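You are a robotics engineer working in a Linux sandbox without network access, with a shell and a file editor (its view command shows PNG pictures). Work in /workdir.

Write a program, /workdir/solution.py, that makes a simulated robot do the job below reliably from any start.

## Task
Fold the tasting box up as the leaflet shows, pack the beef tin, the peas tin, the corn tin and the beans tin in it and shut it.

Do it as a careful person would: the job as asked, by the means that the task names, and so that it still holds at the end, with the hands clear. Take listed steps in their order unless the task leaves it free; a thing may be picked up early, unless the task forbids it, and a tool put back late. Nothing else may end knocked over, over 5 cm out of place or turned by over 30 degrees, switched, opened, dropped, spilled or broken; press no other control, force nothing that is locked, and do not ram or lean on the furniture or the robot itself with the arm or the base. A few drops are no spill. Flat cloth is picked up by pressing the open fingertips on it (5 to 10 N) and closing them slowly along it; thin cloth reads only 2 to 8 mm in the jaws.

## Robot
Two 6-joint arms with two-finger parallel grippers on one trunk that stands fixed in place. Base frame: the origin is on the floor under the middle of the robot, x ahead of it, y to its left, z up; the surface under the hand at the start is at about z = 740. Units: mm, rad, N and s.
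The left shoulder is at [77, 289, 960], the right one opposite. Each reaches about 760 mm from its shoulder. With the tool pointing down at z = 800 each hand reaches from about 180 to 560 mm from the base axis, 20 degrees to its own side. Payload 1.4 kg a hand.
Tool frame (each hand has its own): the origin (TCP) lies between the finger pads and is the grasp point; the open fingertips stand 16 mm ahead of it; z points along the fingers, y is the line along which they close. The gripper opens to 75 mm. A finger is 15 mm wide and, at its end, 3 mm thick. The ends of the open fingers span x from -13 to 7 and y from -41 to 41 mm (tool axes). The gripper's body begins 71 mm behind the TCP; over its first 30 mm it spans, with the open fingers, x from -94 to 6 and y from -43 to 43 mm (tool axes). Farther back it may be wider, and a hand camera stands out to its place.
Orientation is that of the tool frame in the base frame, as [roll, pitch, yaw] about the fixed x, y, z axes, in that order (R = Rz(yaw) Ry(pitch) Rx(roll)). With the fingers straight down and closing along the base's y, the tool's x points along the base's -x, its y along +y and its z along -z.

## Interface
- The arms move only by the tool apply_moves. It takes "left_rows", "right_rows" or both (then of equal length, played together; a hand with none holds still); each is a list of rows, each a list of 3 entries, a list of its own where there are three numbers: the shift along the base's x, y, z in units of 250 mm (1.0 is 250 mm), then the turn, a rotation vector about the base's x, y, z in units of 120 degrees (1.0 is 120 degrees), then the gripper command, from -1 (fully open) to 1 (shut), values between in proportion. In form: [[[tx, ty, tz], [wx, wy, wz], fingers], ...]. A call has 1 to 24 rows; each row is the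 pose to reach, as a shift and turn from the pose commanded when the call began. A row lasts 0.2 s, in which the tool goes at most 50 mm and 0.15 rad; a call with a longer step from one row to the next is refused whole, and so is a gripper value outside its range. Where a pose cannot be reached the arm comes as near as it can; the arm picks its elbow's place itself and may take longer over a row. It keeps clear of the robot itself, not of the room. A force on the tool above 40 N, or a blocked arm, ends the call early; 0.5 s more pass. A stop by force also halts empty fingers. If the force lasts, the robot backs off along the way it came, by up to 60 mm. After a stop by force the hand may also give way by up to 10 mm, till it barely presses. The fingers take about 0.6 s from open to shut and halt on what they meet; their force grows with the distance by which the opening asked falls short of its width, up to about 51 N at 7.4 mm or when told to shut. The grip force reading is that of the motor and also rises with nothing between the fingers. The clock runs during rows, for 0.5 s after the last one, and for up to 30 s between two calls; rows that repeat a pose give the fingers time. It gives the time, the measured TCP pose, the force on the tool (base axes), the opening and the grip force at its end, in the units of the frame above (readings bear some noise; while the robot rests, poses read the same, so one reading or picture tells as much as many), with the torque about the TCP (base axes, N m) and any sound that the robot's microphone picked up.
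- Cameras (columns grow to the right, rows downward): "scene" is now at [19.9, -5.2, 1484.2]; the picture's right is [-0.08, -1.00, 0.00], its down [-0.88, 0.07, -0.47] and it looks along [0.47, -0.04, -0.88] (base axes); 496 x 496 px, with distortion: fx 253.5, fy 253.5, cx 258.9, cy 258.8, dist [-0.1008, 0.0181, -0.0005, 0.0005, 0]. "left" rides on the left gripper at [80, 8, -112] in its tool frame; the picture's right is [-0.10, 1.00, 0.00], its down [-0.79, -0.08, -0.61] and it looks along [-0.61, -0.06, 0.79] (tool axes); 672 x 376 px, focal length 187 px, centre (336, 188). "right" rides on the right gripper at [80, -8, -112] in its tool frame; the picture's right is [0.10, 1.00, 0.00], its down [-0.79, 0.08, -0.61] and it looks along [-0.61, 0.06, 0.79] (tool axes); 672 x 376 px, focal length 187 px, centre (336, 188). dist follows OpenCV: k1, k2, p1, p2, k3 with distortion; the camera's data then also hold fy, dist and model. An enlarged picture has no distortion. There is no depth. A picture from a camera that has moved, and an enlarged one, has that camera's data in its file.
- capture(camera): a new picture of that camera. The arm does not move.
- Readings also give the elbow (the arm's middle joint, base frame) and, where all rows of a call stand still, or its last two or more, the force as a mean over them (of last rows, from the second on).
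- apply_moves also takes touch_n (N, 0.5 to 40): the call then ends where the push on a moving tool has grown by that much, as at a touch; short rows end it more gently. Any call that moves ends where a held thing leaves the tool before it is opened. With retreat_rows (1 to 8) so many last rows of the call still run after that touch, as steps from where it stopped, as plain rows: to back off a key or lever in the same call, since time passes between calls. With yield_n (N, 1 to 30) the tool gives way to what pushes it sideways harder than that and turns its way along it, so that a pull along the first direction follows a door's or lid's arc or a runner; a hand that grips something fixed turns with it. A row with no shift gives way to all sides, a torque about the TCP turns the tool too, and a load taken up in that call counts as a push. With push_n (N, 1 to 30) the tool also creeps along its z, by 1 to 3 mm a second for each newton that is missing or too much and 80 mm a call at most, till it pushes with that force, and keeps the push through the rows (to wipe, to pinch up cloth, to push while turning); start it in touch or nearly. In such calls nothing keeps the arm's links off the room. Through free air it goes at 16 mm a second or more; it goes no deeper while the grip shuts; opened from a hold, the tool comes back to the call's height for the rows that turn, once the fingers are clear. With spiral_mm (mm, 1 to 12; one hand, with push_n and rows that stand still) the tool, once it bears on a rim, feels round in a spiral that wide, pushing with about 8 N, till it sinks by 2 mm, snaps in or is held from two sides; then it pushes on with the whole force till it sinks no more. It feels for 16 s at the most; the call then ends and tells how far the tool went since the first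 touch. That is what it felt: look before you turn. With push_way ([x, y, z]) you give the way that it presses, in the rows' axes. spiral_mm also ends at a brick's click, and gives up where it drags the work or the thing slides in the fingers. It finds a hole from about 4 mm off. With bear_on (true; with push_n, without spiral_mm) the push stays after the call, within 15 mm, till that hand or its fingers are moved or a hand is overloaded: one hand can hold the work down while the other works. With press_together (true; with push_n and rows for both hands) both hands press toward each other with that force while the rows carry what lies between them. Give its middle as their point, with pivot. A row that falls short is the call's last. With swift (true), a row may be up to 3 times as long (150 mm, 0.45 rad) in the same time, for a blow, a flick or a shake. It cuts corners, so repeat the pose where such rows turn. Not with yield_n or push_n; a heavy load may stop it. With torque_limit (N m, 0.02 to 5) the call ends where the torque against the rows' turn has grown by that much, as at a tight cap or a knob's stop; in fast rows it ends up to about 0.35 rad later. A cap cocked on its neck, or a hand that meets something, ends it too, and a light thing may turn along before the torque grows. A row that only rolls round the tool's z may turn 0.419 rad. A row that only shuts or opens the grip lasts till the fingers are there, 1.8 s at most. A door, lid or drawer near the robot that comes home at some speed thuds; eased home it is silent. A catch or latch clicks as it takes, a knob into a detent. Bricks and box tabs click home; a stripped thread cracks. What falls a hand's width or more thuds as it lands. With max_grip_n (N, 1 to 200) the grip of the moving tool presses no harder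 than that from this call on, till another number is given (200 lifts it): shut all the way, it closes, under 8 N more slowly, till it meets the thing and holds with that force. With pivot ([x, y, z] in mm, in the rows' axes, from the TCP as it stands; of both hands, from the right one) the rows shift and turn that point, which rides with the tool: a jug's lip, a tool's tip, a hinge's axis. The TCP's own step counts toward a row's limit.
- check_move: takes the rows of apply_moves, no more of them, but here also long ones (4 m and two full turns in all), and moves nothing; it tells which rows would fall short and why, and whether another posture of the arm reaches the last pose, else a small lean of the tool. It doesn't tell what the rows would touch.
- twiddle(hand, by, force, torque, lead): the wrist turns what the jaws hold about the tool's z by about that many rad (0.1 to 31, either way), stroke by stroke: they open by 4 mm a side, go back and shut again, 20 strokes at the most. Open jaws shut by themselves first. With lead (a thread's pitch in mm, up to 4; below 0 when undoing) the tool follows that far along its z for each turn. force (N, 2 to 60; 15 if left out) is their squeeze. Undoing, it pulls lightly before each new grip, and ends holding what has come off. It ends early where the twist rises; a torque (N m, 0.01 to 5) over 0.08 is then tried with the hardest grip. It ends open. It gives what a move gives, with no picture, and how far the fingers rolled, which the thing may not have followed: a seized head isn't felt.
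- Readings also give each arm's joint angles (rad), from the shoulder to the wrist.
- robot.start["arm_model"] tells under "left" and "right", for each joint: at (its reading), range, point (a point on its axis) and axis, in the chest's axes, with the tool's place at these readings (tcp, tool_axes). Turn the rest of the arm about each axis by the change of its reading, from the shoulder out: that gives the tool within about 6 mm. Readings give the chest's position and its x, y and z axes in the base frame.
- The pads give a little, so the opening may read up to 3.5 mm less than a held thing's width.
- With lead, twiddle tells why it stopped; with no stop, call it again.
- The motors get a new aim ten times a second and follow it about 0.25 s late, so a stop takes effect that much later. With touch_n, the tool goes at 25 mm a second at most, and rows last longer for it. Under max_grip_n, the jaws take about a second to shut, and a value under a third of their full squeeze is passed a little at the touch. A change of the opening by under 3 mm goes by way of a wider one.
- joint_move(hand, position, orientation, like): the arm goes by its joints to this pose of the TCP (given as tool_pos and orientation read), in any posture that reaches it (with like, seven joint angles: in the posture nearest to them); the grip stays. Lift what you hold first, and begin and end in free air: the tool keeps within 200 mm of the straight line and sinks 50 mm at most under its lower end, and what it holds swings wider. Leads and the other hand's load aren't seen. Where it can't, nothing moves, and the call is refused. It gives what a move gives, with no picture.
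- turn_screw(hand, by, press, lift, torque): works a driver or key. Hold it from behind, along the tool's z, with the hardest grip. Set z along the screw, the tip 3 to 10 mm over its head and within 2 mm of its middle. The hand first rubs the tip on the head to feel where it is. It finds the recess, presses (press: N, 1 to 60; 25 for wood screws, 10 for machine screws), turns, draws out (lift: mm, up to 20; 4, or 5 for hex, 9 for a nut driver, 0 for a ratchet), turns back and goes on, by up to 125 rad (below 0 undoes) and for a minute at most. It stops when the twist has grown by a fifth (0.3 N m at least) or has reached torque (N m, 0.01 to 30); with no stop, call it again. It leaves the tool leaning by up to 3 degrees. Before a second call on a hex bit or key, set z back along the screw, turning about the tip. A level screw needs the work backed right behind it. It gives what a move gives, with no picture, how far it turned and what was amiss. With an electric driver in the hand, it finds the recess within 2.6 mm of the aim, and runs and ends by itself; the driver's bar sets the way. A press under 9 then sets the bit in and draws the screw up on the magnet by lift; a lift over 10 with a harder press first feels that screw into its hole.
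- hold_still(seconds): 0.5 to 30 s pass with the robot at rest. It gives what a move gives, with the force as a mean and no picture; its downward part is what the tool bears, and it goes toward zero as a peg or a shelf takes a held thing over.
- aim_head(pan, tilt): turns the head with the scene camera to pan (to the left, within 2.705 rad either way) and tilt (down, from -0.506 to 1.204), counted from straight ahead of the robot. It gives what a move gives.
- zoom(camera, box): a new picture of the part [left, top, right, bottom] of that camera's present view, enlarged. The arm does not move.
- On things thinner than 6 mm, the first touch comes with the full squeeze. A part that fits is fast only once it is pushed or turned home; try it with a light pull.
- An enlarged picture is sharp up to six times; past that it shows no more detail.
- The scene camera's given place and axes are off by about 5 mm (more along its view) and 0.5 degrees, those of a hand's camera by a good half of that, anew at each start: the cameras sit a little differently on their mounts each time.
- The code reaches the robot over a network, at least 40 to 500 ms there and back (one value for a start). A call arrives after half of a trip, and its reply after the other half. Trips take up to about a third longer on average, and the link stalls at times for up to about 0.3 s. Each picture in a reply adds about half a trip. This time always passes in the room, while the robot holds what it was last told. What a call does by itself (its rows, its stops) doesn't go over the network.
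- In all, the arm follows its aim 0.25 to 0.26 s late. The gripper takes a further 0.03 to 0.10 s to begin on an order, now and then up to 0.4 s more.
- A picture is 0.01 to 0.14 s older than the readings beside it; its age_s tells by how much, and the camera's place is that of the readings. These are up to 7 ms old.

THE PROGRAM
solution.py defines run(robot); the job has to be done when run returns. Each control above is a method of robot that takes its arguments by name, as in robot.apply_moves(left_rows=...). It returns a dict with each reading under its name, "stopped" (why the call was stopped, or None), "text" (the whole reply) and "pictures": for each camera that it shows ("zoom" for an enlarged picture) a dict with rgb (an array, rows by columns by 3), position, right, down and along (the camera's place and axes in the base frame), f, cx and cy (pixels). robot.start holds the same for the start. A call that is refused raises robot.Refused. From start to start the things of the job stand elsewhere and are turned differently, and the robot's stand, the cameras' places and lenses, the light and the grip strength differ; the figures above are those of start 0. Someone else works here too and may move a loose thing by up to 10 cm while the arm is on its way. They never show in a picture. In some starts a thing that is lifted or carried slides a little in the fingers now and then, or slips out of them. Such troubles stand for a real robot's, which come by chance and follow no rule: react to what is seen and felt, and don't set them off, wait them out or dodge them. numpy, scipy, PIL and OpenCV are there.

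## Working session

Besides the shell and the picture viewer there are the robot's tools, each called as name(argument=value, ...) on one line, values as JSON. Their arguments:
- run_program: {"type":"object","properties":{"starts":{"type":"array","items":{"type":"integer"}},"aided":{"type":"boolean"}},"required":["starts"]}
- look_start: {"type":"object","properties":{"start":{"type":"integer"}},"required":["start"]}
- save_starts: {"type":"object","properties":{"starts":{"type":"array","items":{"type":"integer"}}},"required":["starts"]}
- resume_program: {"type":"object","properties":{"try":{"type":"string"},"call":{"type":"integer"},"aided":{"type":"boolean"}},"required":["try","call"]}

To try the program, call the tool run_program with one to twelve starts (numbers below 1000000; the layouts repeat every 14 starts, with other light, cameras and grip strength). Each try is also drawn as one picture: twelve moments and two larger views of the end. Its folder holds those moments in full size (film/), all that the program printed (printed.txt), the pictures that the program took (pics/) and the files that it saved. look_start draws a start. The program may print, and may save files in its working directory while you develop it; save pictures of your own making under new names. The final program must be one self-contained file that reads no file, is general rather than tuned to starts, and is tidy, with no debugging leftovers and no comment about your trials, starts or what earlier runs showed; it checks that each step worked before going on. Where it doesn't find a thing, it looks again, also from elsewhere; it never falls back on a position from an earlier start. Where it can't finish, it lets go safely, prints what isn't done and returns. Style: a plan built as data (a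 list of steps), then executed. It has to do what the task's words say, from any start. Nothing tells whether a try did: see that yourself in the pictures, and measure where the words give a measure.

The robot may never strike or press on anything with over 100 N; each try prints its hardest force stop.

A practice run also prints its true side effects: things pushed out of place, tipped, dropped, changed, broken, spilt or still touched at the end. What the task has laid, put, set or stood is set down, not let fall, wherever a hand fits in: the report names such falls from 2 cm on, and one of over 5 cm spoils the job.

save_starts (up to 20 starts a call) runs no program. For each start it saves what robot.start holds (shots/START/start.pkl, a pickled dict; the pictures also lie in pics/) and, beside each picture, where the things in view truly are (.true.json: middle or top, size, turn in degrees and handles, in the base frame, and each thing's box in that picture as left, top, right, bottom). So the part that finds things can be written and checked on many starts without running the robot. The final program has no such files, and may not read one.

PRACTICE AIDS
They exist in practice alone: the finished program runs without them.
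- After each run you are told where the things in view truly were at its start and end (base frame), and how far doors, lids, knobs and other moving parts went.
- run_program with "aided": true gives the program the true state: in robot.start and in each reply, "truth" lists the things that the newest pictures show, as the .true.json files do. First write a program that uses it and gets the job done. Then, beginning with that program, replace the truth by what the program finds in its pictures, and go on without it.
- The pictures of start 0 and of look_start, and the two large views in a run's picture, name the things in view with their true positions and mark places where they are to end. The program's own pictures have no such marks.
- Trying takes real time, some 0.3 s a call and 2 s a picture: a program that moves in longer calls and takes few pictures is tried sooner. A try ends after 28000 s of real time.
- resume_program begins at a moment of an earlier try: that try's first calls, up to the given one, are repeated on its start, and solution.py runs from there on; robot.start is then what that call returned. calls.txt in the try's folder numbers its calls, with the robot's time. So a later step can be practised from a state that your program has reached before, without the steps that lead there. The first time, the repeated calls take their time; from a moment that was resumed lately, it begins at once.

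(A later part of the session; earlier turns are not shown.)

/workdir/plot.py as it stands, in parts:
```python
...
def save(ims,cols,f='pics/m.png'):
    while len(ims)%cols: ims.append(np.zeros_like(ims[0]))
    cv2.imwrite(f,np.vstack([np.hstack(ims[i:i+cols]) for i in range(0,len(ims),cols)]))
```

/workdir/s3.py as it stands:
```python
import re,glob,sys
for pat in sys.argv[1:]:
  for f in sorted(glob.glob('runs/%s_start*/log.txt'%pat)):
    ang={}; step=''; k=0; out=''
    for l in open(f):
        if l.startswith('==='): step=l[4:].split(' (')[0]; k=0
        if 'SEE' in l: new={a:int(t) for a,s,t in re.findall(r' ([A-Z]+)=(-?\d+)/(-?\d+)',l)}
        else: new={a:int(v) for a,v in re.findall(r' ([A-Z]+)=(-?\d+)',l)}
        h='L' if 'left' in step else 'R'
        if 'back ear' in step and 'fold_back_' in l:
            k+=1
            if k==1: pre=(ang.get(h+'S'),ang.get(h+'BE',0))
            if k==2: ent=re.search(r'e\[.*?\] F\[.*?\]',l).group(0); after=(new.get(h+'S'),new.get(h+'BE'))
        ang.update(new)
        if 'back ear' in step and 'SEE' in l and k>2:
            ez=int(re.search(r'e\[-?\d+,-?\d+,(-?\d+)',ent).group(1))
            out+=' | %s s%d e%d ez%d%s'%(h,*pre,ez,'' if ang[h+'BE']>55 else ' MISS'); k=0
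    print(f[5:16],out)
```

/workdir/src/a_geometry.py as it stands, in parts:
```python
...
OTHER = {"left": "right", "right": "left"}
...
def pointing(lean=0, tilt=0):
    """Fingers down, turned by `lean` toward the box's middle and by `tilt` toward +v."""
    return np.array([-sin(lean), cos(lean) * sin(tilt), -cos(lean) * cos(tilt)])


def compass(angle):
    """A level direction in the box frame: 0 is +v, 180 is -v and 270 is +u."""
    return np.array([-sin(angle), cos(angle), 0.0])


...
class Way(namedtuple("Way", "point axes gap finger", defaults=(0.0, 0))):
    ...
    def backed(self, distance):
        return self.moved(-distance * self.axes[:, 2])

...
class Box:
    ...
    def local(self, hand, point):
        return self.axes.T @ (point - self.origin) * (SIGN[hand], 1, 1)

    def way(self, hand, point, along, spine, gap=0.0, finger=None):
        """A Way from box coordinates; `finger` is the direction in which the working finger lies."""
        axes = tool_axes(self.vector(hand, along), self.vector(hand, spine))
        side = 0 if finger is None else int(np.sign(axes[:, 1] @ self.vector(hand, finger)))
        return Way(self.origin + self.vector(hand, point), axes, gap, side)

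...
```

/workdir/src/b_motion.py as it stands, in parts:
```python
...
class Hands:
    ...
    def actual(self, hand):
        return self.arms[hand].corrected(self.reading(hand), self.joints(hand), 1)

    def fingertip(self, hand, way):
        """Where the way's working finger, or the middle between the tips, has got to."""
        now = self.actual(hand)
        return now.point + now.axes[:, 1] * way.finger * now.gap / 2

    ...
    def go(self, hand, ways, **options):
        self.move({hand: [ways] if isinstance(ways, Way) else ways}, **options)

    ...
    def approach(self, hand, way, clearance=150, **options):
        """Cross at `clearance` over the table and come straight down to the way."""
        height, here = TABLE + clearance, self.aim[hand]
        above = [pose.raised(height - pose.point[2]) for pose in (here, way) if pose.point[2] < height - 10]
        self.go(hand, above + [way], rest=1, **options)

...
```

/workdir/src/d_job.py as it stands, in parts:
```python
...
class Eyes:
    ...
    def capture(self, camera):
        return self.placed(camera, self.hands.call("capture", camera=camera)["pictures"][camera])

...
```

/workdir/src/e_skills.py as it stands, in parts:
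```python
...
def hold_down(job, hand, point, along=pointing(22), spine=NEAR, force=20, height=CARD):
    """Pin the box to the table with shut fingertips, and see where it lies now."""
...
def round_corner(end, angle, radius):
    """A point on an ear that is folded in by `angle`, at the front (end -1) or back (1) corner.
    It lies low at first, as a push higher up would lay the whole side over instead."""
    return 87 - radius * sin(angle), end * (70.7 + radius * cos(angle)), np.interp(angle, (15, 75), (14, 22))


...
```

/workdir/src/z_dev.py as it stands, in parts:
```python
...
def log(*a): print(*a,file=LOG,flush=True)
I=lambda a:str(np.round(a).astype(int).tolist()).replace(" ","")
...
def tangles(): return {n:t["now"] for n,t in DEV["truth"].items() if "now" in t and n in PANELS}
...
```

run_program(starts=[71,75,82,80,70,74,76,72], aided=true)

```text
start 71: the program ran to its end; ended at 1606 s after 832 calls; force stops 0; side effects: none; picture: runs/083_start71/film.png
truly, at the start (base frame, mm): tasting box middle [331.0, -46.0, 741.0], turned -88.0 degrees; beef tin middle [201.0, 180.0, 750.0], turned -178.0 degrees; tasting box inside top [333.0, -46.0, 743.0], turned -88.0 degrees; peas tin middle [455.0, 154.0, 750.0], turned 141.0 degrees; corn tin middle [505.0, -322.0, 750.0], turned -162.0 degrees; beans tin middle [352.0, -255.0, 750.0], turned 107.0 degrees; tasting box right side middle [335.0, -156.0, 741.0], turned to 0.0 degrees (shut 90.0, open 0.0); tasting box right front ear middle [235.0, -160.0, 741.0], turned to -0.0 degrees (shut 90.0, open 0.0); tasting box right back ear middle [432.0, -152.0, 741.0], turned to 0.0 degrees (shut 90.0, open 0.0); tasting box left front ear middle [227.0, 60.0, 741.0],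 turned to -0.0 degrees (shut 90.0, open 0.0); tasting box left side middle [327.0, 64.0, 741.0], turned to 0.0 degrees (shut 90.0, open 0.0); tasting box front wall middle [233.0, -50.0, 741.0], turned to -0.0 degrees (shut 90.0, open 0.0); tasting box wall top middle [207.0, -51.0, 741.0], turned to -0.0 degrees (shut 90.0, open 0.0); tasting box back wall middle [429.0, -42.0, 741.0], turned to -0.0 degrees (shut 90.0, open 0.0); tasting box inner wall middle [180.0, -52.0, 741.0], turned to 0.0 degrees (shut 90.0, open 0.0); tasting box left back ear middle [424.0, 68.0, 741.0], turned to 0.0 degrees (shut 90.0, open 0.0)
truly, at the end (base frame, mm): tasting box middle [342.0, -1.0, 741.0], turned -88.0 degrees; beef tin middle [378.0, 37.0, 753.0], turned 92.0 degrees; tasting box inside top [343.0, -1.0, 743.0], turned -88.0 degrees; peas tin middle [315.0, 36.0, 753.0], turned 92.0 degrees; corn tin middle [386.0, -35.0, 753.0], turned -89.0 degrees; catch beaker middle [566.0, -540.0, 779.0], turned -90.0 degrees; cup bracket middle [509.0, -655.0, 744.0], turned -90.0 degrees; tasting box right side middle [344.0, -88.0, 765.0], turned to 89.7 degrees (shut 90.0, open 0.0); tasting box right lid wing middle [349.0, -82.0, 768.0], turned to 92.2 degrees (shut 90.0, open 0.0); tasting box left side middle [339.0, 85.0, 765.0], turned to 89.6 degrees (shut 90.0, open 0.0); tasting box right front ear middle [273.0, -61.0, 765.0], turned to 89.6 degrees (shut 90.0, open 0.0); tasting box left lid wing middle [344.0, 79.0, 768.0], turned to 96.2 degrees (shut 90.0, open 0.0); tasting box left front ear middle [269.0, 54.0, 765.0], turned to 89.6 degrees (shut 90.0, open 0.0); tasting box right back ear middle [414.0, -59.0, 765.0], turned to 89.4 degrees (shut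 90.0, open 0.0); tasting box left back ear middle [411.0, 61.0, 765.0], turned to 89.5 degrees (shut 90.0, open 0.0); tasting box wall top middle [271.0, -3.0, 789.0], turned to 90.4 degrees (shut 90.0, open 0.0)
truly, parts that move: tasting box right side turns from 90 (shut) to 0 (open) degrees: 0 at the start, 0 to 154.5 on the way, 89.7 at the end; tasting box right front ear turns from 90 (shut) to 0 (open) degrees: -0 at the start, -56.8 to 131.9 on the way, 89.6 at the end; tasting box right back ear turns from 90 (shut) to 0 (open) degrees: 0 at the start, -56.8 to 172.1 on the way, 89.4 at the end; tasting box left front ear turns from 90 (shut) to 0 (open) degrees: -0 at the start, -26.1 to 132 on the way, 89.6 at the end; tasting box left side turns from 90 (shut) to 0 (open) degrees: 0 at the start, 0 to 145.9 on the way, 89.6 at the end; tasting box front wall turns from 90 (shut) to 0 (open) degrees: -0 at the start, -0 to 90.7 on the way, 89.4 at the end; tasting box wall top turns from 90 (shut) to 0 (open) degrees: -0 at the start, -0 to 98.7 on the way, 90.4 at the end; tasting box back wall turns from 90 (shut) to 0 (open) degrees: -0 at the start, -1.8 to 90.5 on the way, 87.5 at the end
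fold up the right side: the beef tin has been moved
pack the beans tin: stopped in row 8 (right hand): the held thing left the tool; the commanded pose is now the measured one
The box is folded, packed and shut.

start 75: the program ran to its end; ended at 615 s after 326 calls; force stops 0; side effects: none; picture: runs/083_start75/film.png
truly, at the start (base frame, mm): tasting box middle [408.0, -23.0, 741.0], turned -102.0 degrees; beef tin middle [224.0, 186.0, 750.0], turned -104.0 degrees; tasting box inside top [410.0, -23.0, 743.0], turned -102.0 degrees; peas tin middle [476.0, 233.0, 750.0], turned 138.0 degrees; corn tin middle [229.0, -258.0, 750.0], turned -36.0 degrees; beans tin middle [447.0, -228.0, 750.0], turned 74.0 degrees; tasting box right side middle [385.0, -131.0, 741.0], turned to 0.0 degrees (shut 90.0, open 0.0); tasting box right front ear middle [287.0, -110.0, 741.0], turned to -0.0 degrees (shut 90.0, open 0.0); tasting box right back ear middle [480.0, -151.0, 741.0], turned to 0.0 degrees (shut 90.0, open 0.0); tasting box left front ear middle [333.0, 106.0, 741.0], turned to -0.0 degrees (shut 90.0, open 0.0); tasting box front wall middle [312.0, -2.0, 741.0], turned to -0.0 degrees (shut 90.0, open 0.0); tasting box inner wall middle [260.0, 9.0, 741.0], turned to 0.0 degrees (shut 90.0, open 0.0); tasting box wall top middle [286.0, 3.0, 741.0], turned to -0.0 degrees (shut 90.0, open 0.0); tasting box back wall middle [504.0, -43.0, 741.0], turned to -0.0 degrees (shut 90.0, open 0.0); tasting box right lid wing middle [576.0, -161.0, 741.0], turned to 0.0 degrees (shut 90.0, open 0.0); tasting box left side middle [431.0, 85.0, 741.0], turned to 0.0 degrees (shut 90.0, open 0.0)
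truly, at the end (base frame, mm): tasting box middle [377.0, -4.0, 741.0], turned -92.0 degrees; beef tin middle [337.0, 236.0, 750.0], turned -80.0 degrees; tasting box inside top [379.0, -4.0, 743.0], turned -92.0 degrees; peas tin middle [476.0, 233.0, 750.0], turned 138.0 degrees; corn tin middle [341.0, -242.0, 750.0], turned -40.0 degrees; beans tin middle [447.0, -228.0, 750.0], turned 74.0 degrees; catch beaker middle [566.0, -540.0, 779.0], turned -90.0 degrees; cup bracket middle [509.0, -655.0, 744.0], turned -90.0 degrees; tasting box right side middle [375.0, -92.0, 765.0], turned to 86.0 degrees (shut 90.0, open 0.0); tasting box left side middle [380.0, 85.0, 765.0], turned to 84.0 degrees (shut 90.0, open 0.0); tasting box left front ear middle [297.0, 60.0, 768.0], turned to 67.2 degrees (shut 90.0, open 0.0); tasting box right front ear middle [294.0, -63.0, 767.0], turned to 69.1 degrees (shut 90.0, open 0.0); tasting box right back ear middle [470.0, -104.0, 764.0], turned to -21.1 degrees (shut 90.0, open 0.0); tasting box left back ear middle [476.0, 75.0, 766.0], turned to 15.8 degrees (shut 90.0, open 0.0)
truly, parts that move: tasting box right side turns from 90 (shut) to 0 (open) degrees: 0 at the start, 0 to 151.2 on the way, 86 at the end; tasting box right front ear turns from 90 (shut) to 0 (open) degrees: -0 at the start, -45.3 to 134.7 on the way, 69.1 at the end; tasting box right back ear turns from 90 (shut) to 0 (open) degrees: 0 at the start, -45.2 to 0.4 on the way, -21.1 at the end; tasting box left front ear turns from 90 (shut) to 0 (open) degrees: -0 at the start, -34.8 to 131.9 on the way, 67.2 at the end; tasting box front wall turns from 90 (shut) to 0 (open) degrees: -0 at the start, -0 to 3.2 on the way, 0 at the end; tasting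 box inner wall turns from 90 (shut) to 0 (open) degrees: 0 at the start, 0 to 0 on the way, -0 at the end; tasting box wall top turns from 90 (shut) to 0 (open) degrees: -0 at the start, -0 to -0 on the way, 0 at the end; tasting box back wall turns from 90 (shut) to 0 (open) degrees: -0 at the start, -0.1 to 14.3 on the way, 0 at the end
Not done: fold in the left back ear; fold in the right back ear; raise the front wall; roll the inner wall down into its slots; fold the lid's right wing; fold the lid's left wing; raise the back wall; fold the tuck flap; pack the beef tin; pack the peas tin; pack the corn tin; pack the beans tin; shut the lid; press the lid home

start 82: the program ran to its end; ended at 1447 s after 822 calls; force stops 0; side effects: none; picture: runs/083_start82/film.png
truly, at the start (base frame, mm): tasting box middle [359.0, -40.0, 741.0], turned -122.0 degrees; beef tin middle [302.0, 225.0, 750.0], turned 123.0 degrees; tasting box inside top [361.0, -41.0, 743.0], turned -122.0 degrees; peas tin middle [208.0, 166.0, 750.0], turned -20.0 degrees; corn tin middle [252.0, -241.0, 750.0], turned -32.0 degrees; beans tin middle [357.0, -262.0, 750.0], turned 116.0 degrees; tasting box left front ear middle [332.0, 106.0, 741.0], turned to -0.0 degrees (shut 90.0, open 0.0); tasting box right back ear middle [384.0, -185.0, 741.0], turned to 0.0 degrees (shut 90.0, open 0.0); tasting box right side middle [302.0, -134.0, 741.0], turned to 0.0 degrees (shut 90.0, open 0.0); tasting box back wall middle [443.0, -92.0, 741.0], turned to -0.0 degrees (shut 90.0, open 0.0); tasting box wall top middle [253.0, 25.0, 741.0], turned to -0.0 degrees (shut 90.0, open 0.0); tasting box front wall middle [276.0, 11.0, 741.0], turned to -0.0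 degrees (shut 90.0, open 0.0); tasting box left side middle [417.0, 53.0, 741.0], turned to 0.0 degrees (shut 90.0, open 0.0); tasting box inner wall middle [231.0, 39.0, 741.0], turned to 0.0 degrees (shut 90.0, open 0.0); tasting box right lid wing middle [472.0, -227.0, 741.0], turned to 0.0 degrees (shut 90.0, open 0.0); tasting box lid middle [521.0, -140.0, 741.0], turned to 0.0 degrees (shut 90.0, open 0.0)
truly, at the end (base frame, mm): tasting box middle [339.0, -8.0, 741.0], turned -83.0 degrees; beef tin middle [377.0, 30.0, 753.0], turned 96.0 degrees; tasting box inside top [341.0, -8.0, 743.0], turned -83.0 degrees; peas tin middle [313.0, 24.0, 753.0], turned -83.0 degrees; catch beaker middle [566.0, -540.0, 779.0], turned -90.0 degrees; cup bracket middle [509.0, -655.0, 744.0], turned -90.0 degrees; tasting box right side middle [349.0, -94.0, 765.0], turned to 89.5 degrees (shut 90.0, open 0.0); tasting box left side middle [329.0, 78.0, 765.0], turned to 89.5 degrees (shut 90.0, open 0.0); tasting box right lid wing middle [353.0, -88.0, 769.0], turned to 91.5 degrees (shut 90.0, open 0.0); tasting box left lid wing middle [334.0, 72.0, 769.0], turned to 96.0 degrees (shut 90.0, open 0.0); tasting box right front ear middle [275.0, -73.0, 765.0], turned to 89.6 degrees (shut 90.0, open 0.0); tasting box left front ear middle [262.0, 41.0, 765.0], turned to 89.6 degrees (shut 90.0, open 0.0); tasting box left back ear middle [402.0, 60.0, 765.0], turned to 89.5 degrees (shut 90.0, open 0.0); tasting box right back ear middle [417.0, -59.0, 765.0], turned to 89.5 degrees (shut 90.0, open 0.0); tasting box wall top middle [268.0, -16.0, 789.0], turned to 89.4 degrees (shut 90.0, open 0.0)
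truly, parts that move: tasting box left front ear turns from 90 (shut) to 0 (open) degrees: -0 at the start, -28.7 to 133 on the way, 89.6 at the end; tasting box right back ear turns from 90 (shut) to 0 (open) degrees: 0 at the start, -38.8 to 172 on the way, 89.5 at the end; tasting box right side turns from 90 (shut) to 0 (open) degrees: 0 at the start, 0 to 149.9 on the way, 89.5 at the end; tasting box back wall turns from 90 (shut) to 0 (open) degrees: -0 at the start, -1.8 to 89.7 on the way, 87.5 at the end; tasting box wall top turns from 90 (shut) to 0 (open) degrees: -0 at the start, -0.1 to 98.8 on the way, 89.4 at the end; tasting box front wall turns from 90 (shut) to 0 (open) degrees: -0 at the start, -0 to 90.7 on the way, 89.4 at the end; tasting box left side turns from 90 (shut) to 0 (open) degrees: 0 at the start, 0 to 147.2 on the way, 89.5 at the end; tasting box inner wall turns from 90 (shut) to 0 (open) degrees: 0 at the start, 0 to 109.1 on the way, 89.7 at the end
The box is folded, packed and shut.

start 80: the program ran to its end; ended at 1403 s after 762 calls; force stops 0; side effects: none; picture: runs/083_start80/film.png
truly, at the start (base frame, mm): tasting box middle [403.0, 40.0, 741.0], turned -86.0 degrees; beef tin middle [214.0, 257.0, 750.0], turned 88.0 degrees; tasting box inside top [405.0, 40.0, 743.0], turned -86.0 degrees; peas tin middle [488.0, 292.0, 750.0], turned 14.0 degrees; corn tin middle [229.0, -272.0, 750.0], turned -59.0 degrees; beans tin middle [345.0, -193.0, 750.0], turned -159.0 degrees; tasting box right front ear middle [311.0, -77.0, 741.0], turned to -0.0 degrees (shut 90.0, open 0.0); tasting box left side middle [396.0, 150.0, 741.0], turned to 0.0 degrees (shut 90.0, open 0.0); tasting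 box left front ear middle [296.0, 143.0, 741.0], turned to -0.0 degrees (shut 90.0, open 0.0); tasting box right side middle [410.0, -70.0, 741.0], turned to 0.0 degrees (shut 90.0, open 0.0); tasting box front wall middle [306.0, 33.0, 741.0], turned to -0.0 degrees (shut 90.0, open 0.0); tasting box wall top middle [279.0, 32.0, 741.0], turned to -0.0 degrees (shut 90.0, open 0.0); tasting box inner wall middle [252.0, 30.0, 741.0], turned to 0.0 degrees (shut 90.0, open 0.0); tasting box left back ear middle [493.0, 156.0, 741.0], turned to 0.0 degrees (shut 90.0, open 0.0); tasting box right back ear middle [507.0, -63.0, 741.0], turned to 0.0 degrees (shut 90.0, open 0.0); tasting box back wall middle [501.0, 47.0, 741.0], turned to -0.0 degrees (shut 90.0, open 0.0)
truly, at the end (base frame, mm): tasting box middle [356.0, -6.0, 741.0], turned -91.0 degrees; beef tin middle [397.0, 29.0, 753.0], turned 88.0 degrees; peas tin middle [333.0, 31.0, 753.0], turned -91.0 degrees; cup bracket middle [509.0, -605.0, 744.0], turned -90.0 degrees; catch beaker middle [566.0, -490.0, 779.0], turned -90.0 degrees; tasting box right side middle [355.0, -92.0, 765.0], turned to 89.3 degrees (shut 90.0, open 0.0); tasting box right lid wing middle [359.0, -87.0, 770.0], turned to 91.1 degrees (shut 90.0, open 0.0); tasting box left side middle [358.0, 81.0, 765.0], turned to 89.3 degrees (shut 90.0, open 0.0); tasting box right front ear middle [284.0, -62.0, 765.0], turned to 89.6 degrees (shut 90.0, open 0.0); tasting box left lid wing middle [362.0, 74.0, 770.0], turned to 99.0 degrees (shut 90.0, open 0.0); tasting box left front ear middle [286.0, 53.0, 765.0], turned to 89.6 degrees (shut 90.0, open 0.0); tasting box right back ear middle [426.0, -67.0, 765.0], turned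 to 89.5 degrees (shut 90.0, open 0.0); stand leg middle [681.0, -470.0, 813.0], turned 90.0 degrees; stand leg middle [681.0, -515.0, 813.0], turned 90.0 degrees
truly, parts that move: tasting box right front ear turns from 90 (shut) to 0 (open) degrees: -0 at the start, -34.8 to 132 on the way, 89.6 at the end; tasting box left side turns from 90 (shut) to 0 (open) degrees: 0 at the start, 0 to 149.2 on the way, 89.3 at the end; tasting box left front ear turns from 90 (shut) to 0 (open) degrees: -0 at the start, -35.8 to 131.4 on the way, 89.6 at the end; tasting box right side turns from 90 (shut) to 0 (open) degrees: 0 at the start, 0 to 148.8 on the way, 89.3 at the end; tasting box front wall turns from 90 (shut) to 0 (open) degrees: -0 at the start, -0.1 to 90.7 on the way, 89.4 at the end; tasting box wall top turns from 90 (shut) to 0 (open) degrees: -0 at the start, -0 to 92.1 on the way, 87.4 at the end; tasting box inner wall turns from 90 (shut) to 0 (open) degrees: 0 at the start, 0 to 108.3 on the way, 91.7 at the end; tasting box left back ear turns from 90 (shut) to 0 (open) degrees: 0 at the start, -35.7 to 167.3 on the way, 90 at the end
The box is folded, packed and shut.

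start 70: the program ran to its end; ended at 1704 s after 749 calls; force stops 0; side effects: none; picture: runs/083_start70/film.png
truly, at the start (base frame, mm): tasting box middle [467.0, -88.0, 741.0], turned -124.0 degrees; beef tin middle [390.0, 220.0, 750.0], turned 71.0 degrees; tasting box inside top [469.0, -89.0, 743.0], turned -124.0 degrees; peas tin middle [533.0, 219.0, 750.0], turned 160.0 degrees; corn tin middle [274.0, -228.0, 750.0], turned -139.0 degrees; beans tin middle [407.0, -279.0, 750.0], turned -158.0 degrees; tasting box right side middle [406.0, -180.0, 741.0], turned to 0.0 degrees (shut 90.0, open 0.0); tasting box right front ear middle [323.0, -124.0, 741.0], turned to -0.0 degrees (shut 90.0, open 0.0); tasting box inner wall middle [342.0, -4.0, 741.0], turned to 0.0 degrees (shut 90.0, open 0.0); tasting box wall top middle [364.0, -19.0, 741.0], turned to -0.0 degrees (shut 90.0, open 0.0); tasting box left front ear middle [445.0, 59.0, 741.0], turned to -0.0 degrees (shut 90.0, open 0.0); tasting box right back ear middle [487.0, -234.0, 741.0], turned to 0.0 degrees (shut 90.0, open 0.0); tasting box front wall middle [386.0, -34.0, 741.0], turned to -0.0 degrees (shut 90.0, open 0.0); tasting box back wall middle [549.0, -143.0, 741.0], turned to -0.0 degrees (shut 90.0, open 0.0); tasting box left side middle [529.0, 3.0, 741.0], turned to 0.0 degrees (shut 90.0, open 0.0); tasting box right lid wing middle [573.0, -279.0, 741.0], turned to 0.0 degrees (shut 90.0, open 0.0)
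truly, at the end (base frame, mm): tasting box middle [347.0, -9.0, 741.0], turned -91.0 degrees; beef tin middle [388.0, 26.0, 753.0], turned -91.0 degrees; tasting box inside top [349.0, -9.0, 743.0], turned -91.0 degrees; peas tin middle [322.0, 28.0, 753.0], turned 89.0 degrees; tasting box right side middle [346.0, -96.0, 765.0], turned to 89.5 degrees (shut 90.0, open 0.0); tasting box right lid wing middle [351.0, -91.0, 769.0], turned to 91.2 degrees (shut 90.0, open 0.0); tasting box left side middle [349.0, 78.0, 765.0], turned to 89.5 degrees (shut 90.0, open 0.0); tasting box left lid wing middle [353.0, 70.0, 769.0], turned to 98.1 degrees (shut 90.0, open 0.0); tasting box right front ear middle [276.0, -66.0, 765.0], turned to 89.6 degrees (shut 90.0, open 0.0); cup bracket middle [559.0, -655.0, 744.0], turned -90.0 degrees; catch beaker middle [616.0, -540.0, 779.0], turned -90.0 degrees; tasting box left front ear middle [277.0, 49.0, 765.0], turned to 89.6 degrees (shut 90.0, open 0.0); tasting box right back ear middle [417.0, -70.0, 765.0], turned to 89.5 degrees (shut 90.0, open 0.0); tasting box left back ear middle [419.0, 50.0, 765.0], turned to 89.5 degrees (shut 90.0, open 0.0)
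truly, parts that move: tasting box right side turns from 90 (shut) to 0 (open) degrees: 0 at the start, 0 to 151.8 on the way, 89.5 at the end; tasting box right front ear turns from 90 (shut) to 0 (open) degrees: -0 at the start, -46.2 to 133.4 on the way, 89.6 at the end; tasting box inner wall turns from 90 (shut) to 0 (open) degrees: 0 at the start, 0 to 107.5 on the way, 92.6 at the end; tasting box wall top turns from 90 (shut) to 0 (open) degrees: -0 at the start, -0 to 90.4 on the way, 86.5 at the end; tasting box left front ear turns from 90 (shut) to 0 (open) degrees: -0 at the start, -28 to 131.6 on the way, 89.6 at the end; tasting box right back ear turns from 90 (shut) to 0 (open) degrees: 0 at the start, -46.2 to 172 on the way, 89.5 at the end; tasting box front wall turns from 90 (shut) to 0 (open) degrees: -0 at the start, -0 to 90.7 on the way, 89.4 at the end; tasting box back wall turns from 90 (shut) to 0 (open) degrees: -0 at the start, -1.4 to 90.5 on the way, 87.5 at the end
The box is folded, packed and shut.

start 74: the program ran to its end; ended at 1501 s after 787 calls; force stops 0; side effects: none; picture: runs/083_start74/film.png
truly, at the start (base frame, mm): tasting box middle [457.0, -46.0, 741.0], turned -125.0 degrees; beef tin middle [292.0, 147.0, 750.0], turned -72.0 degrees; tasting box inside top [459.0, -47.0, 743.0], turned -125.0 degrees; peas tin middle [520.0, 190.0, 750.0], turned 34.0 degrees; corn tin middle [252.0, -255.0, 750.0], turned 31.0 degrees; beans tin middle [458.0, -276.0, 750.0], turned -97.0 degrees; tasting box right side middle [394.0, -137.0, 741.0], turned to 0.0 degrees (shut 90.0, open 0.0); tasting box right front ear middle [312.0, -80.0, 741.0], turned to -0.0 degrees (shut 90.0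, open 0.0); tasting box right back ear middle [475.0, -192.0, 741.0], turned to 0.0 degrees (shut 90.0, open 0.0); tasting box inner wall middle [333.0, 40.0, 741.0], turned to 0.0 degrees (shut 90.0, open 0.0); tasting box wall top middle [355.0, 25.0, 741.0], turned to -0.0 degrees (shut 90.0, open 0.0); tasting box left front ear middle [438.0, 101.0, 741.0], turned to -0.0 degrees (shut 90.0, open 0.0); tasting box front wall middle [377.0, 10.0, 741.0], turned to -0.0 degrees (shut 90.0, open 0.0); tasting box back wall middle [538.0, -102.0, 741.0], turned to -0.0 degrees (shut 90.0, open 0.0); tasting box right lid wing middle [559.0, -238.0, 741.0], turned to 0.0 degrees (shut 90.0, open 0.0); tasting box left side middle [520.0, 44.0, 741.0], turned to 0.0 degrees (shut 90.0, open 0.0)
truly, at the end (base frame, mm): tasting box middle [352.0, -8.0, 741.0], turned -89.0 degrees; beef tin middle [395.0, 28.0, 753.0], turned -90.0 degrees; tasting box inside top [354.0, -8.0, 743.0], turned -89.0 degrees; peas tin middle [332.0, 27.0, 753.0], turned -90.0 degrees; tasting box right side middle [353.0, -95.0, 765.0], turned to 89.8 degrees (shut 90.0, open 0.0); tasting box right lid wing middle [358.0, -89.0, 767.0], turned to 92.0 degrees (shut 90.0, open 0.0); catch beaker middle [616.0, -540.0, 779.0], turned -90.0 degrees; cup bracket middle [559.0, -655.0, 744.0], turned -90.0 degrees; tasting box left side middle [351.0, 78.0, 765.0], turned to 89.7 degrees (shut 90.0, open 0.0); tasting box right front ear middle [282.0, -66.0, 765.0], turned to 89.6 degrees (shut 90.0, open 0.0); tasting box left lid wing middle [356.0, 73.0, 767.0], turned to 94.2 degrees (shut 90.0, open 0.0); tasting box left front ear middle [281.0, 49.0, 765.0], turned to 89.6 degrees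 (shut 90.0, open 0.0); tasting box right back ear middle [424.0, -68.0, 765.0], turned to 89.4 degrees (shut 90.0, open 0.0); tasting box left back ear middle [422.0, 53.0, 765.0], turned to 89.5 degrees (shut 90.0, open 0.0)
truly, parts that move: tasting box right side turns from 90 (shut) to 0 (open) degrees: 0 at the start, 0 to 151.7 on the way, 89.8 at the end; tasting box right front ear turns from 90 (shut) to 0 (open) degrees: -0 at the start, -45.6 to 135 on the way, 89.6 at the end; tasting box right back ear turns from 90 (shut) to 0 (open) degrees: 0 at the start, -45.5 to 172 on the way, 89.4 at the end; tasting box inner wall turns from 90 (shut) to 0 (open) degrees: 0 at the start, 0 to 95.7 on the way, 88.6 at the end; tasting box wall top turns from 90 (shut) to 0 (open) degrees: -0 at the start, -0 to 98.8 on the way, 90.5 at the end; tasting box left front ear turns from 90 (shut) to 0 (open) degrees: -0 at the start, -27.5 to 132.9 on the way, 89.6 at the end; tasting box front wall turns from 90 (shut) to 0 (open) degrees: -0 at the start, -0 to 90.7 on the way, 89.4 at the end; tasting box back wall turns from 90 (shut) to 0 (open) degrees: -0 at the start, -1.6 to 90.5 on the way, 87.5 at the end
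fold up the right side: the finger has found nothing to press on
The box is folded, packed and shut.

start 76: the program ran to its end; ended at 1315 s after 744 calls; force stops 0; side effects: none; picture: runs/083_start76/film.png
truly, at the start (base frame, mm): tasting box middle [378.0, -6.0, 741.0], turned -64.0 degrees; beef tin middle [325.0, 197.0, 750.0], turned -64.0 degrees; tasting box inside top [379.0, -5.0, 743.0], turned -64.0 degrees; peas tin middle [478.0, 287.0, 750.0], turned -142.0 degrees; corn tin middle [330.0, -266.0, 750.0], turned 105.0 degrees; beans tin middle [504.0, -197.0, 750.0], turned -30.0 degrees; tasting box right front ear middle [337.0, -149.0, 741.0], turned to -0.0 degrees (shut 90.0, open 0.0); tasting box right side middle [427.0, -105.0, 741.0], turned to 0.0 degrees (shut 90.0, open 0.0); tasting box front wall middle [290.0, -49.0, 741.0], turned to -0.0 degrees (shut 90.0, open 0.0); tasting box wall top middle [266.0, -61.0, 741.0], turned to -0.0 degrees (shut 90.0, open 0.0); tasting box inner wall middle [242.0, -73.0, 741.0], turned to 0.0 degrees (shut 90.0, open 0.0); tasting box left front ear middle [240.0, 48.0, 741.0], turned to -0.0 degrees (shut 90.0, open 0.0); tasting box left side middle [329.0, 93.0, 741.0], turned to 0.0 degrees (shut 90.0, open 0.0); tasting box right back ear middle [514.0, -62.0, 741.0], turned to 0.0 degrees (shut 90.0, open 0.0); tasting box left back ear middle [416.0, 136.0, 741.0], turned to 0.0 degrees (shut 90.0, open 0.0); tasting box back wall middle [466.0, 37.0, 741.0], turned to -0.0 degrees (shut 90.0, open 0.0)
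truly, at the end (base frame, mm): tasting box middle [344.0, 13.0, 741.0], turned -90.0 degrees; beef tin middle [387.0, 47.0, 753.0], turned -91.0 degrees; tasting box inside top [345.0, 13.0, 743.0], turned -90.0 degrees; peas tin middle [324.0, 53.0, 753.0], turned 88.0 degrees; beans tin middle [317.0, -21.0, 753.0], turned 87.0 degrees; cup bracket middle [559.0, -605.0, 744.0], turned -90.0 degrees; tasting box left side middle [344.0, 99.0, 765.0], turned to 89.4 degrees (shut 90.0, open 0.0); tasting box right side middle [343.0, -74.0, 765.0], turned to 89.5 degrees (shut 90.0, open 0.0); catch beaker middle [616.0, -490.0, 779.0], turned -90.0 degrees; tasting box right lid wing middle [347.0, -69.0, 769.0], turned to 91.4 degrees (shut 90.0, open 0.0); tasting box left lid wing middle [349.0, 93.0, 769.0], turned to 95.4 degrees (shut 90.0, open 0.0); tasting box left front ear middle [273.0, 71.0, 765.0], turned to 89.6 degrees (shut 90.0, open 0.0); tasting box right front ear middle [272.0, -44.0, 765.0], turned to 89.6 degrees (shut 90.0, open 0.0); tasting box right back ear middle [414.0, -48.0, 765.0], turned to 89.4 degrees (shut 90.0, open 0.0); tasting box left back ear middle [415.0, 72.0, 765.0], turned to 89.5 degrees (shut 90.0, open 0.0)
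truly, parts that move: tasting box right front ear turns from 90 (shut) to 0 (open) degrees: -0 at the start, -27.9 to 133.1 on the way, 89.6 at the end; tasting box right side turns from 90 (shut) to 0 (open) degrees: 0 at the start, 0 to 146.7 on the way, 89.5 at the end; tasting box front wall turns from 90 (shut) to 0 (open) degrees: -0 at the start, -0 to 90.7 on the way, 89.4 at the end; tasting box wall top turns from 90 (shut) to 0 (open) degrees: -0 at the start, -0 to 95.5 on the way, 87.7 at the end; tasting box inner wall turns from 90 (shut) to 0 (open) degrees: 0 at the start, 0 to 108.8 on the way, 91.4 at the end; tasting box left front ear turns from 90 (shut) to 0 (open) degrees: -0 at the start, -32 to 133.2 on the way, 89.6 at the end; tasting box left side turns from 90 (shut) to 0 (open) degrees: 0 at the start, 0 to 148.2 on the way, 89.4 at the end; tasting box right back ear turns from 90 (shut) to 0 (open) degrees: 0 at the start, -27.9 to 172 on the way, 89.4 at the end
The box is folded, packed and shut.

start 72: the program ran to its end; ended at 1323 s after 743 calls; force stops 0; side effects: none; picture: runs/083_start72/film.png
truly, at the start (base frame, mm): tasting box middle [469.0, 47.0, 741.0], turned -73.0 degrees; beef tin middle [424.0, 276.0, 750.0], turned -141.0 degrees; tasting box inside top [470.0, 48.0, 743.0], turned -73.0 degrees; peas tin middle [556.0, 457.0, 750.0], turned 115.0 degrees; corn tin middle [488.0, -162.0, 750.0], turned -126.0 degrees; beans tin middle [650.0, -127.0, 750.0], turned -62.0 degrees; tasting box inner wall middle [324.0, 2.0, 741.0], turned to 0.0 degrees (shut 90.0, open 0.0); tasting box wall top middle [350.0, 10.0, 741.0], turned to -0.0 degrees (shut 90.0, open 0.0); tasting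 box left front ear middle [341.0, 123.0, 741.0], turned to -0.0 degrees (shut 90.0, open 0.0); tasting box left side middle [436.0, 152.0, 741.0], turned to 0.0 degrees (shut 90.0, open 0.0); tasting box front wall middle [375.0, 18.0, 741.0], turned to -0.0 degrees (shut 90.0, open 0.0); tasting box right front ear middle [406.0, -87.0, 741.0], turned to -0.0 degrees (shut 90.0, open 0.0); tasting box left back ear middle [529.0, 181.0, 741.0], turned to 0.0 degrees (shut 90.0, open 0.0); tasting box right side middle [502.0, -58.0, 741.0], turned to 0.0 degrees (shut 90.0, open 0.0); tasting box back wall middle [562.0, 76.0, 741.0], turned to -0.0 degrees (shut 90.0, open 0.0); tasting box left lid wing middle [624.0, 200.0, 741.0], turned to 0.0 degrees (shut 90.0, open 0.0)
truly, at the end (base frame, mm): tasting box middle [356.0, -1.0, 741.0], turned -89.0 degrees; beef tin middle [396.0, 35.0, 753.0], turned 90.0 degrees; tasting box inside top [358.0, -1.0, 743.0], turned -89.0 degrees; peas tin middle [331.0, 35.0, 753.0], turned 90.0 degrees; corn tin middle [395.0, -35.0, 753.0], turned -90.0 degrees; tasting box right side middle [358.0, -88.0, 765.0], turned to 89.4 degrees (shut 90.0, open 0.0); tasting box right lid wing middle [362.0, -83.0, 769.0], turned to 91.6 degrees (shut 90.0, open 0.0); tasting box left side middle [355.0, 86.0, 765.0], turned to 89.4 degrees (shut 90.0, open 0.0); tasting box right front ear middle [286.0, -60.0, 765.0], turned to 89.6 degrees (shut 90.0, open 0.0); tasting box left lid wing middle [360.0, 78.0, 769.0], turned to 99.4 degrees (shut 90.0, open 0.0); cup bracket middle [609.0, -555.0, 744.0], turned -90.0 degrees; tasting box left front ear middle [284.0, 55.0, 765.0], turned to 89.6 degrees (shut 90.0, open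 0.0); tasting box right back ear middle [428.0, -60.0, 765.0], turned to 89.5 degrees (shut 90.0, open 0.0); catch beaker middle [666.0, -440.0, 779.0], turned -90.0 degrees; tasting box left back ear middle [426.0, 60.0, 765.0], turned to 89.5 degrees (shut 90.0, open 0.0); tasting box wall top middle [285.0, -2.0, 789.0], turned to 88.1 degrees (shut 90.0, open 0.0)
truly, parts that move: tasting box inner wall turns from 90 (shut) to 0 (open) degrees: 0 at the start, 0 to 104.5 on the way, 91 at the end; tasting box wall top turns from 90 (shut) to 0 (open) degrees: -0 at the start, -0 to 94.8 on the way, 88.1 at the end; tasting box left front ear turns from 90 (shut) to 0 (open) degrees: -0 at the start, -33.6 to 133.5 on the way, 89.6 at the end; tasting box left side turns from 90 (shut) to 0 (open) degrees: 0 at the start, 0 to 148.4 on the way, 89.4 at the end; tasting box front wall turns from 90 (shut) to 0 (open) degrees: -0 at the start, -0 to 90.6 on the way, 89.4 at the end; tasting box right front ear turns from 90 (shut) to 0 (open) degrees: -0 at the start, -33.9 to 133.3 on the way, 89.6 at the end; tasting box left back ear turns from 90 (shut) to 0 (open) degrees: 0 at the start, -33.5 to 172 on the way, 89.5 at the end; tasting box right side turns from 90 (shut) to 0 (open) degrees: 0 at the start, 0 to 148.6 on the way, 89.4 at the end
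The box is folded, packed and shut.
```

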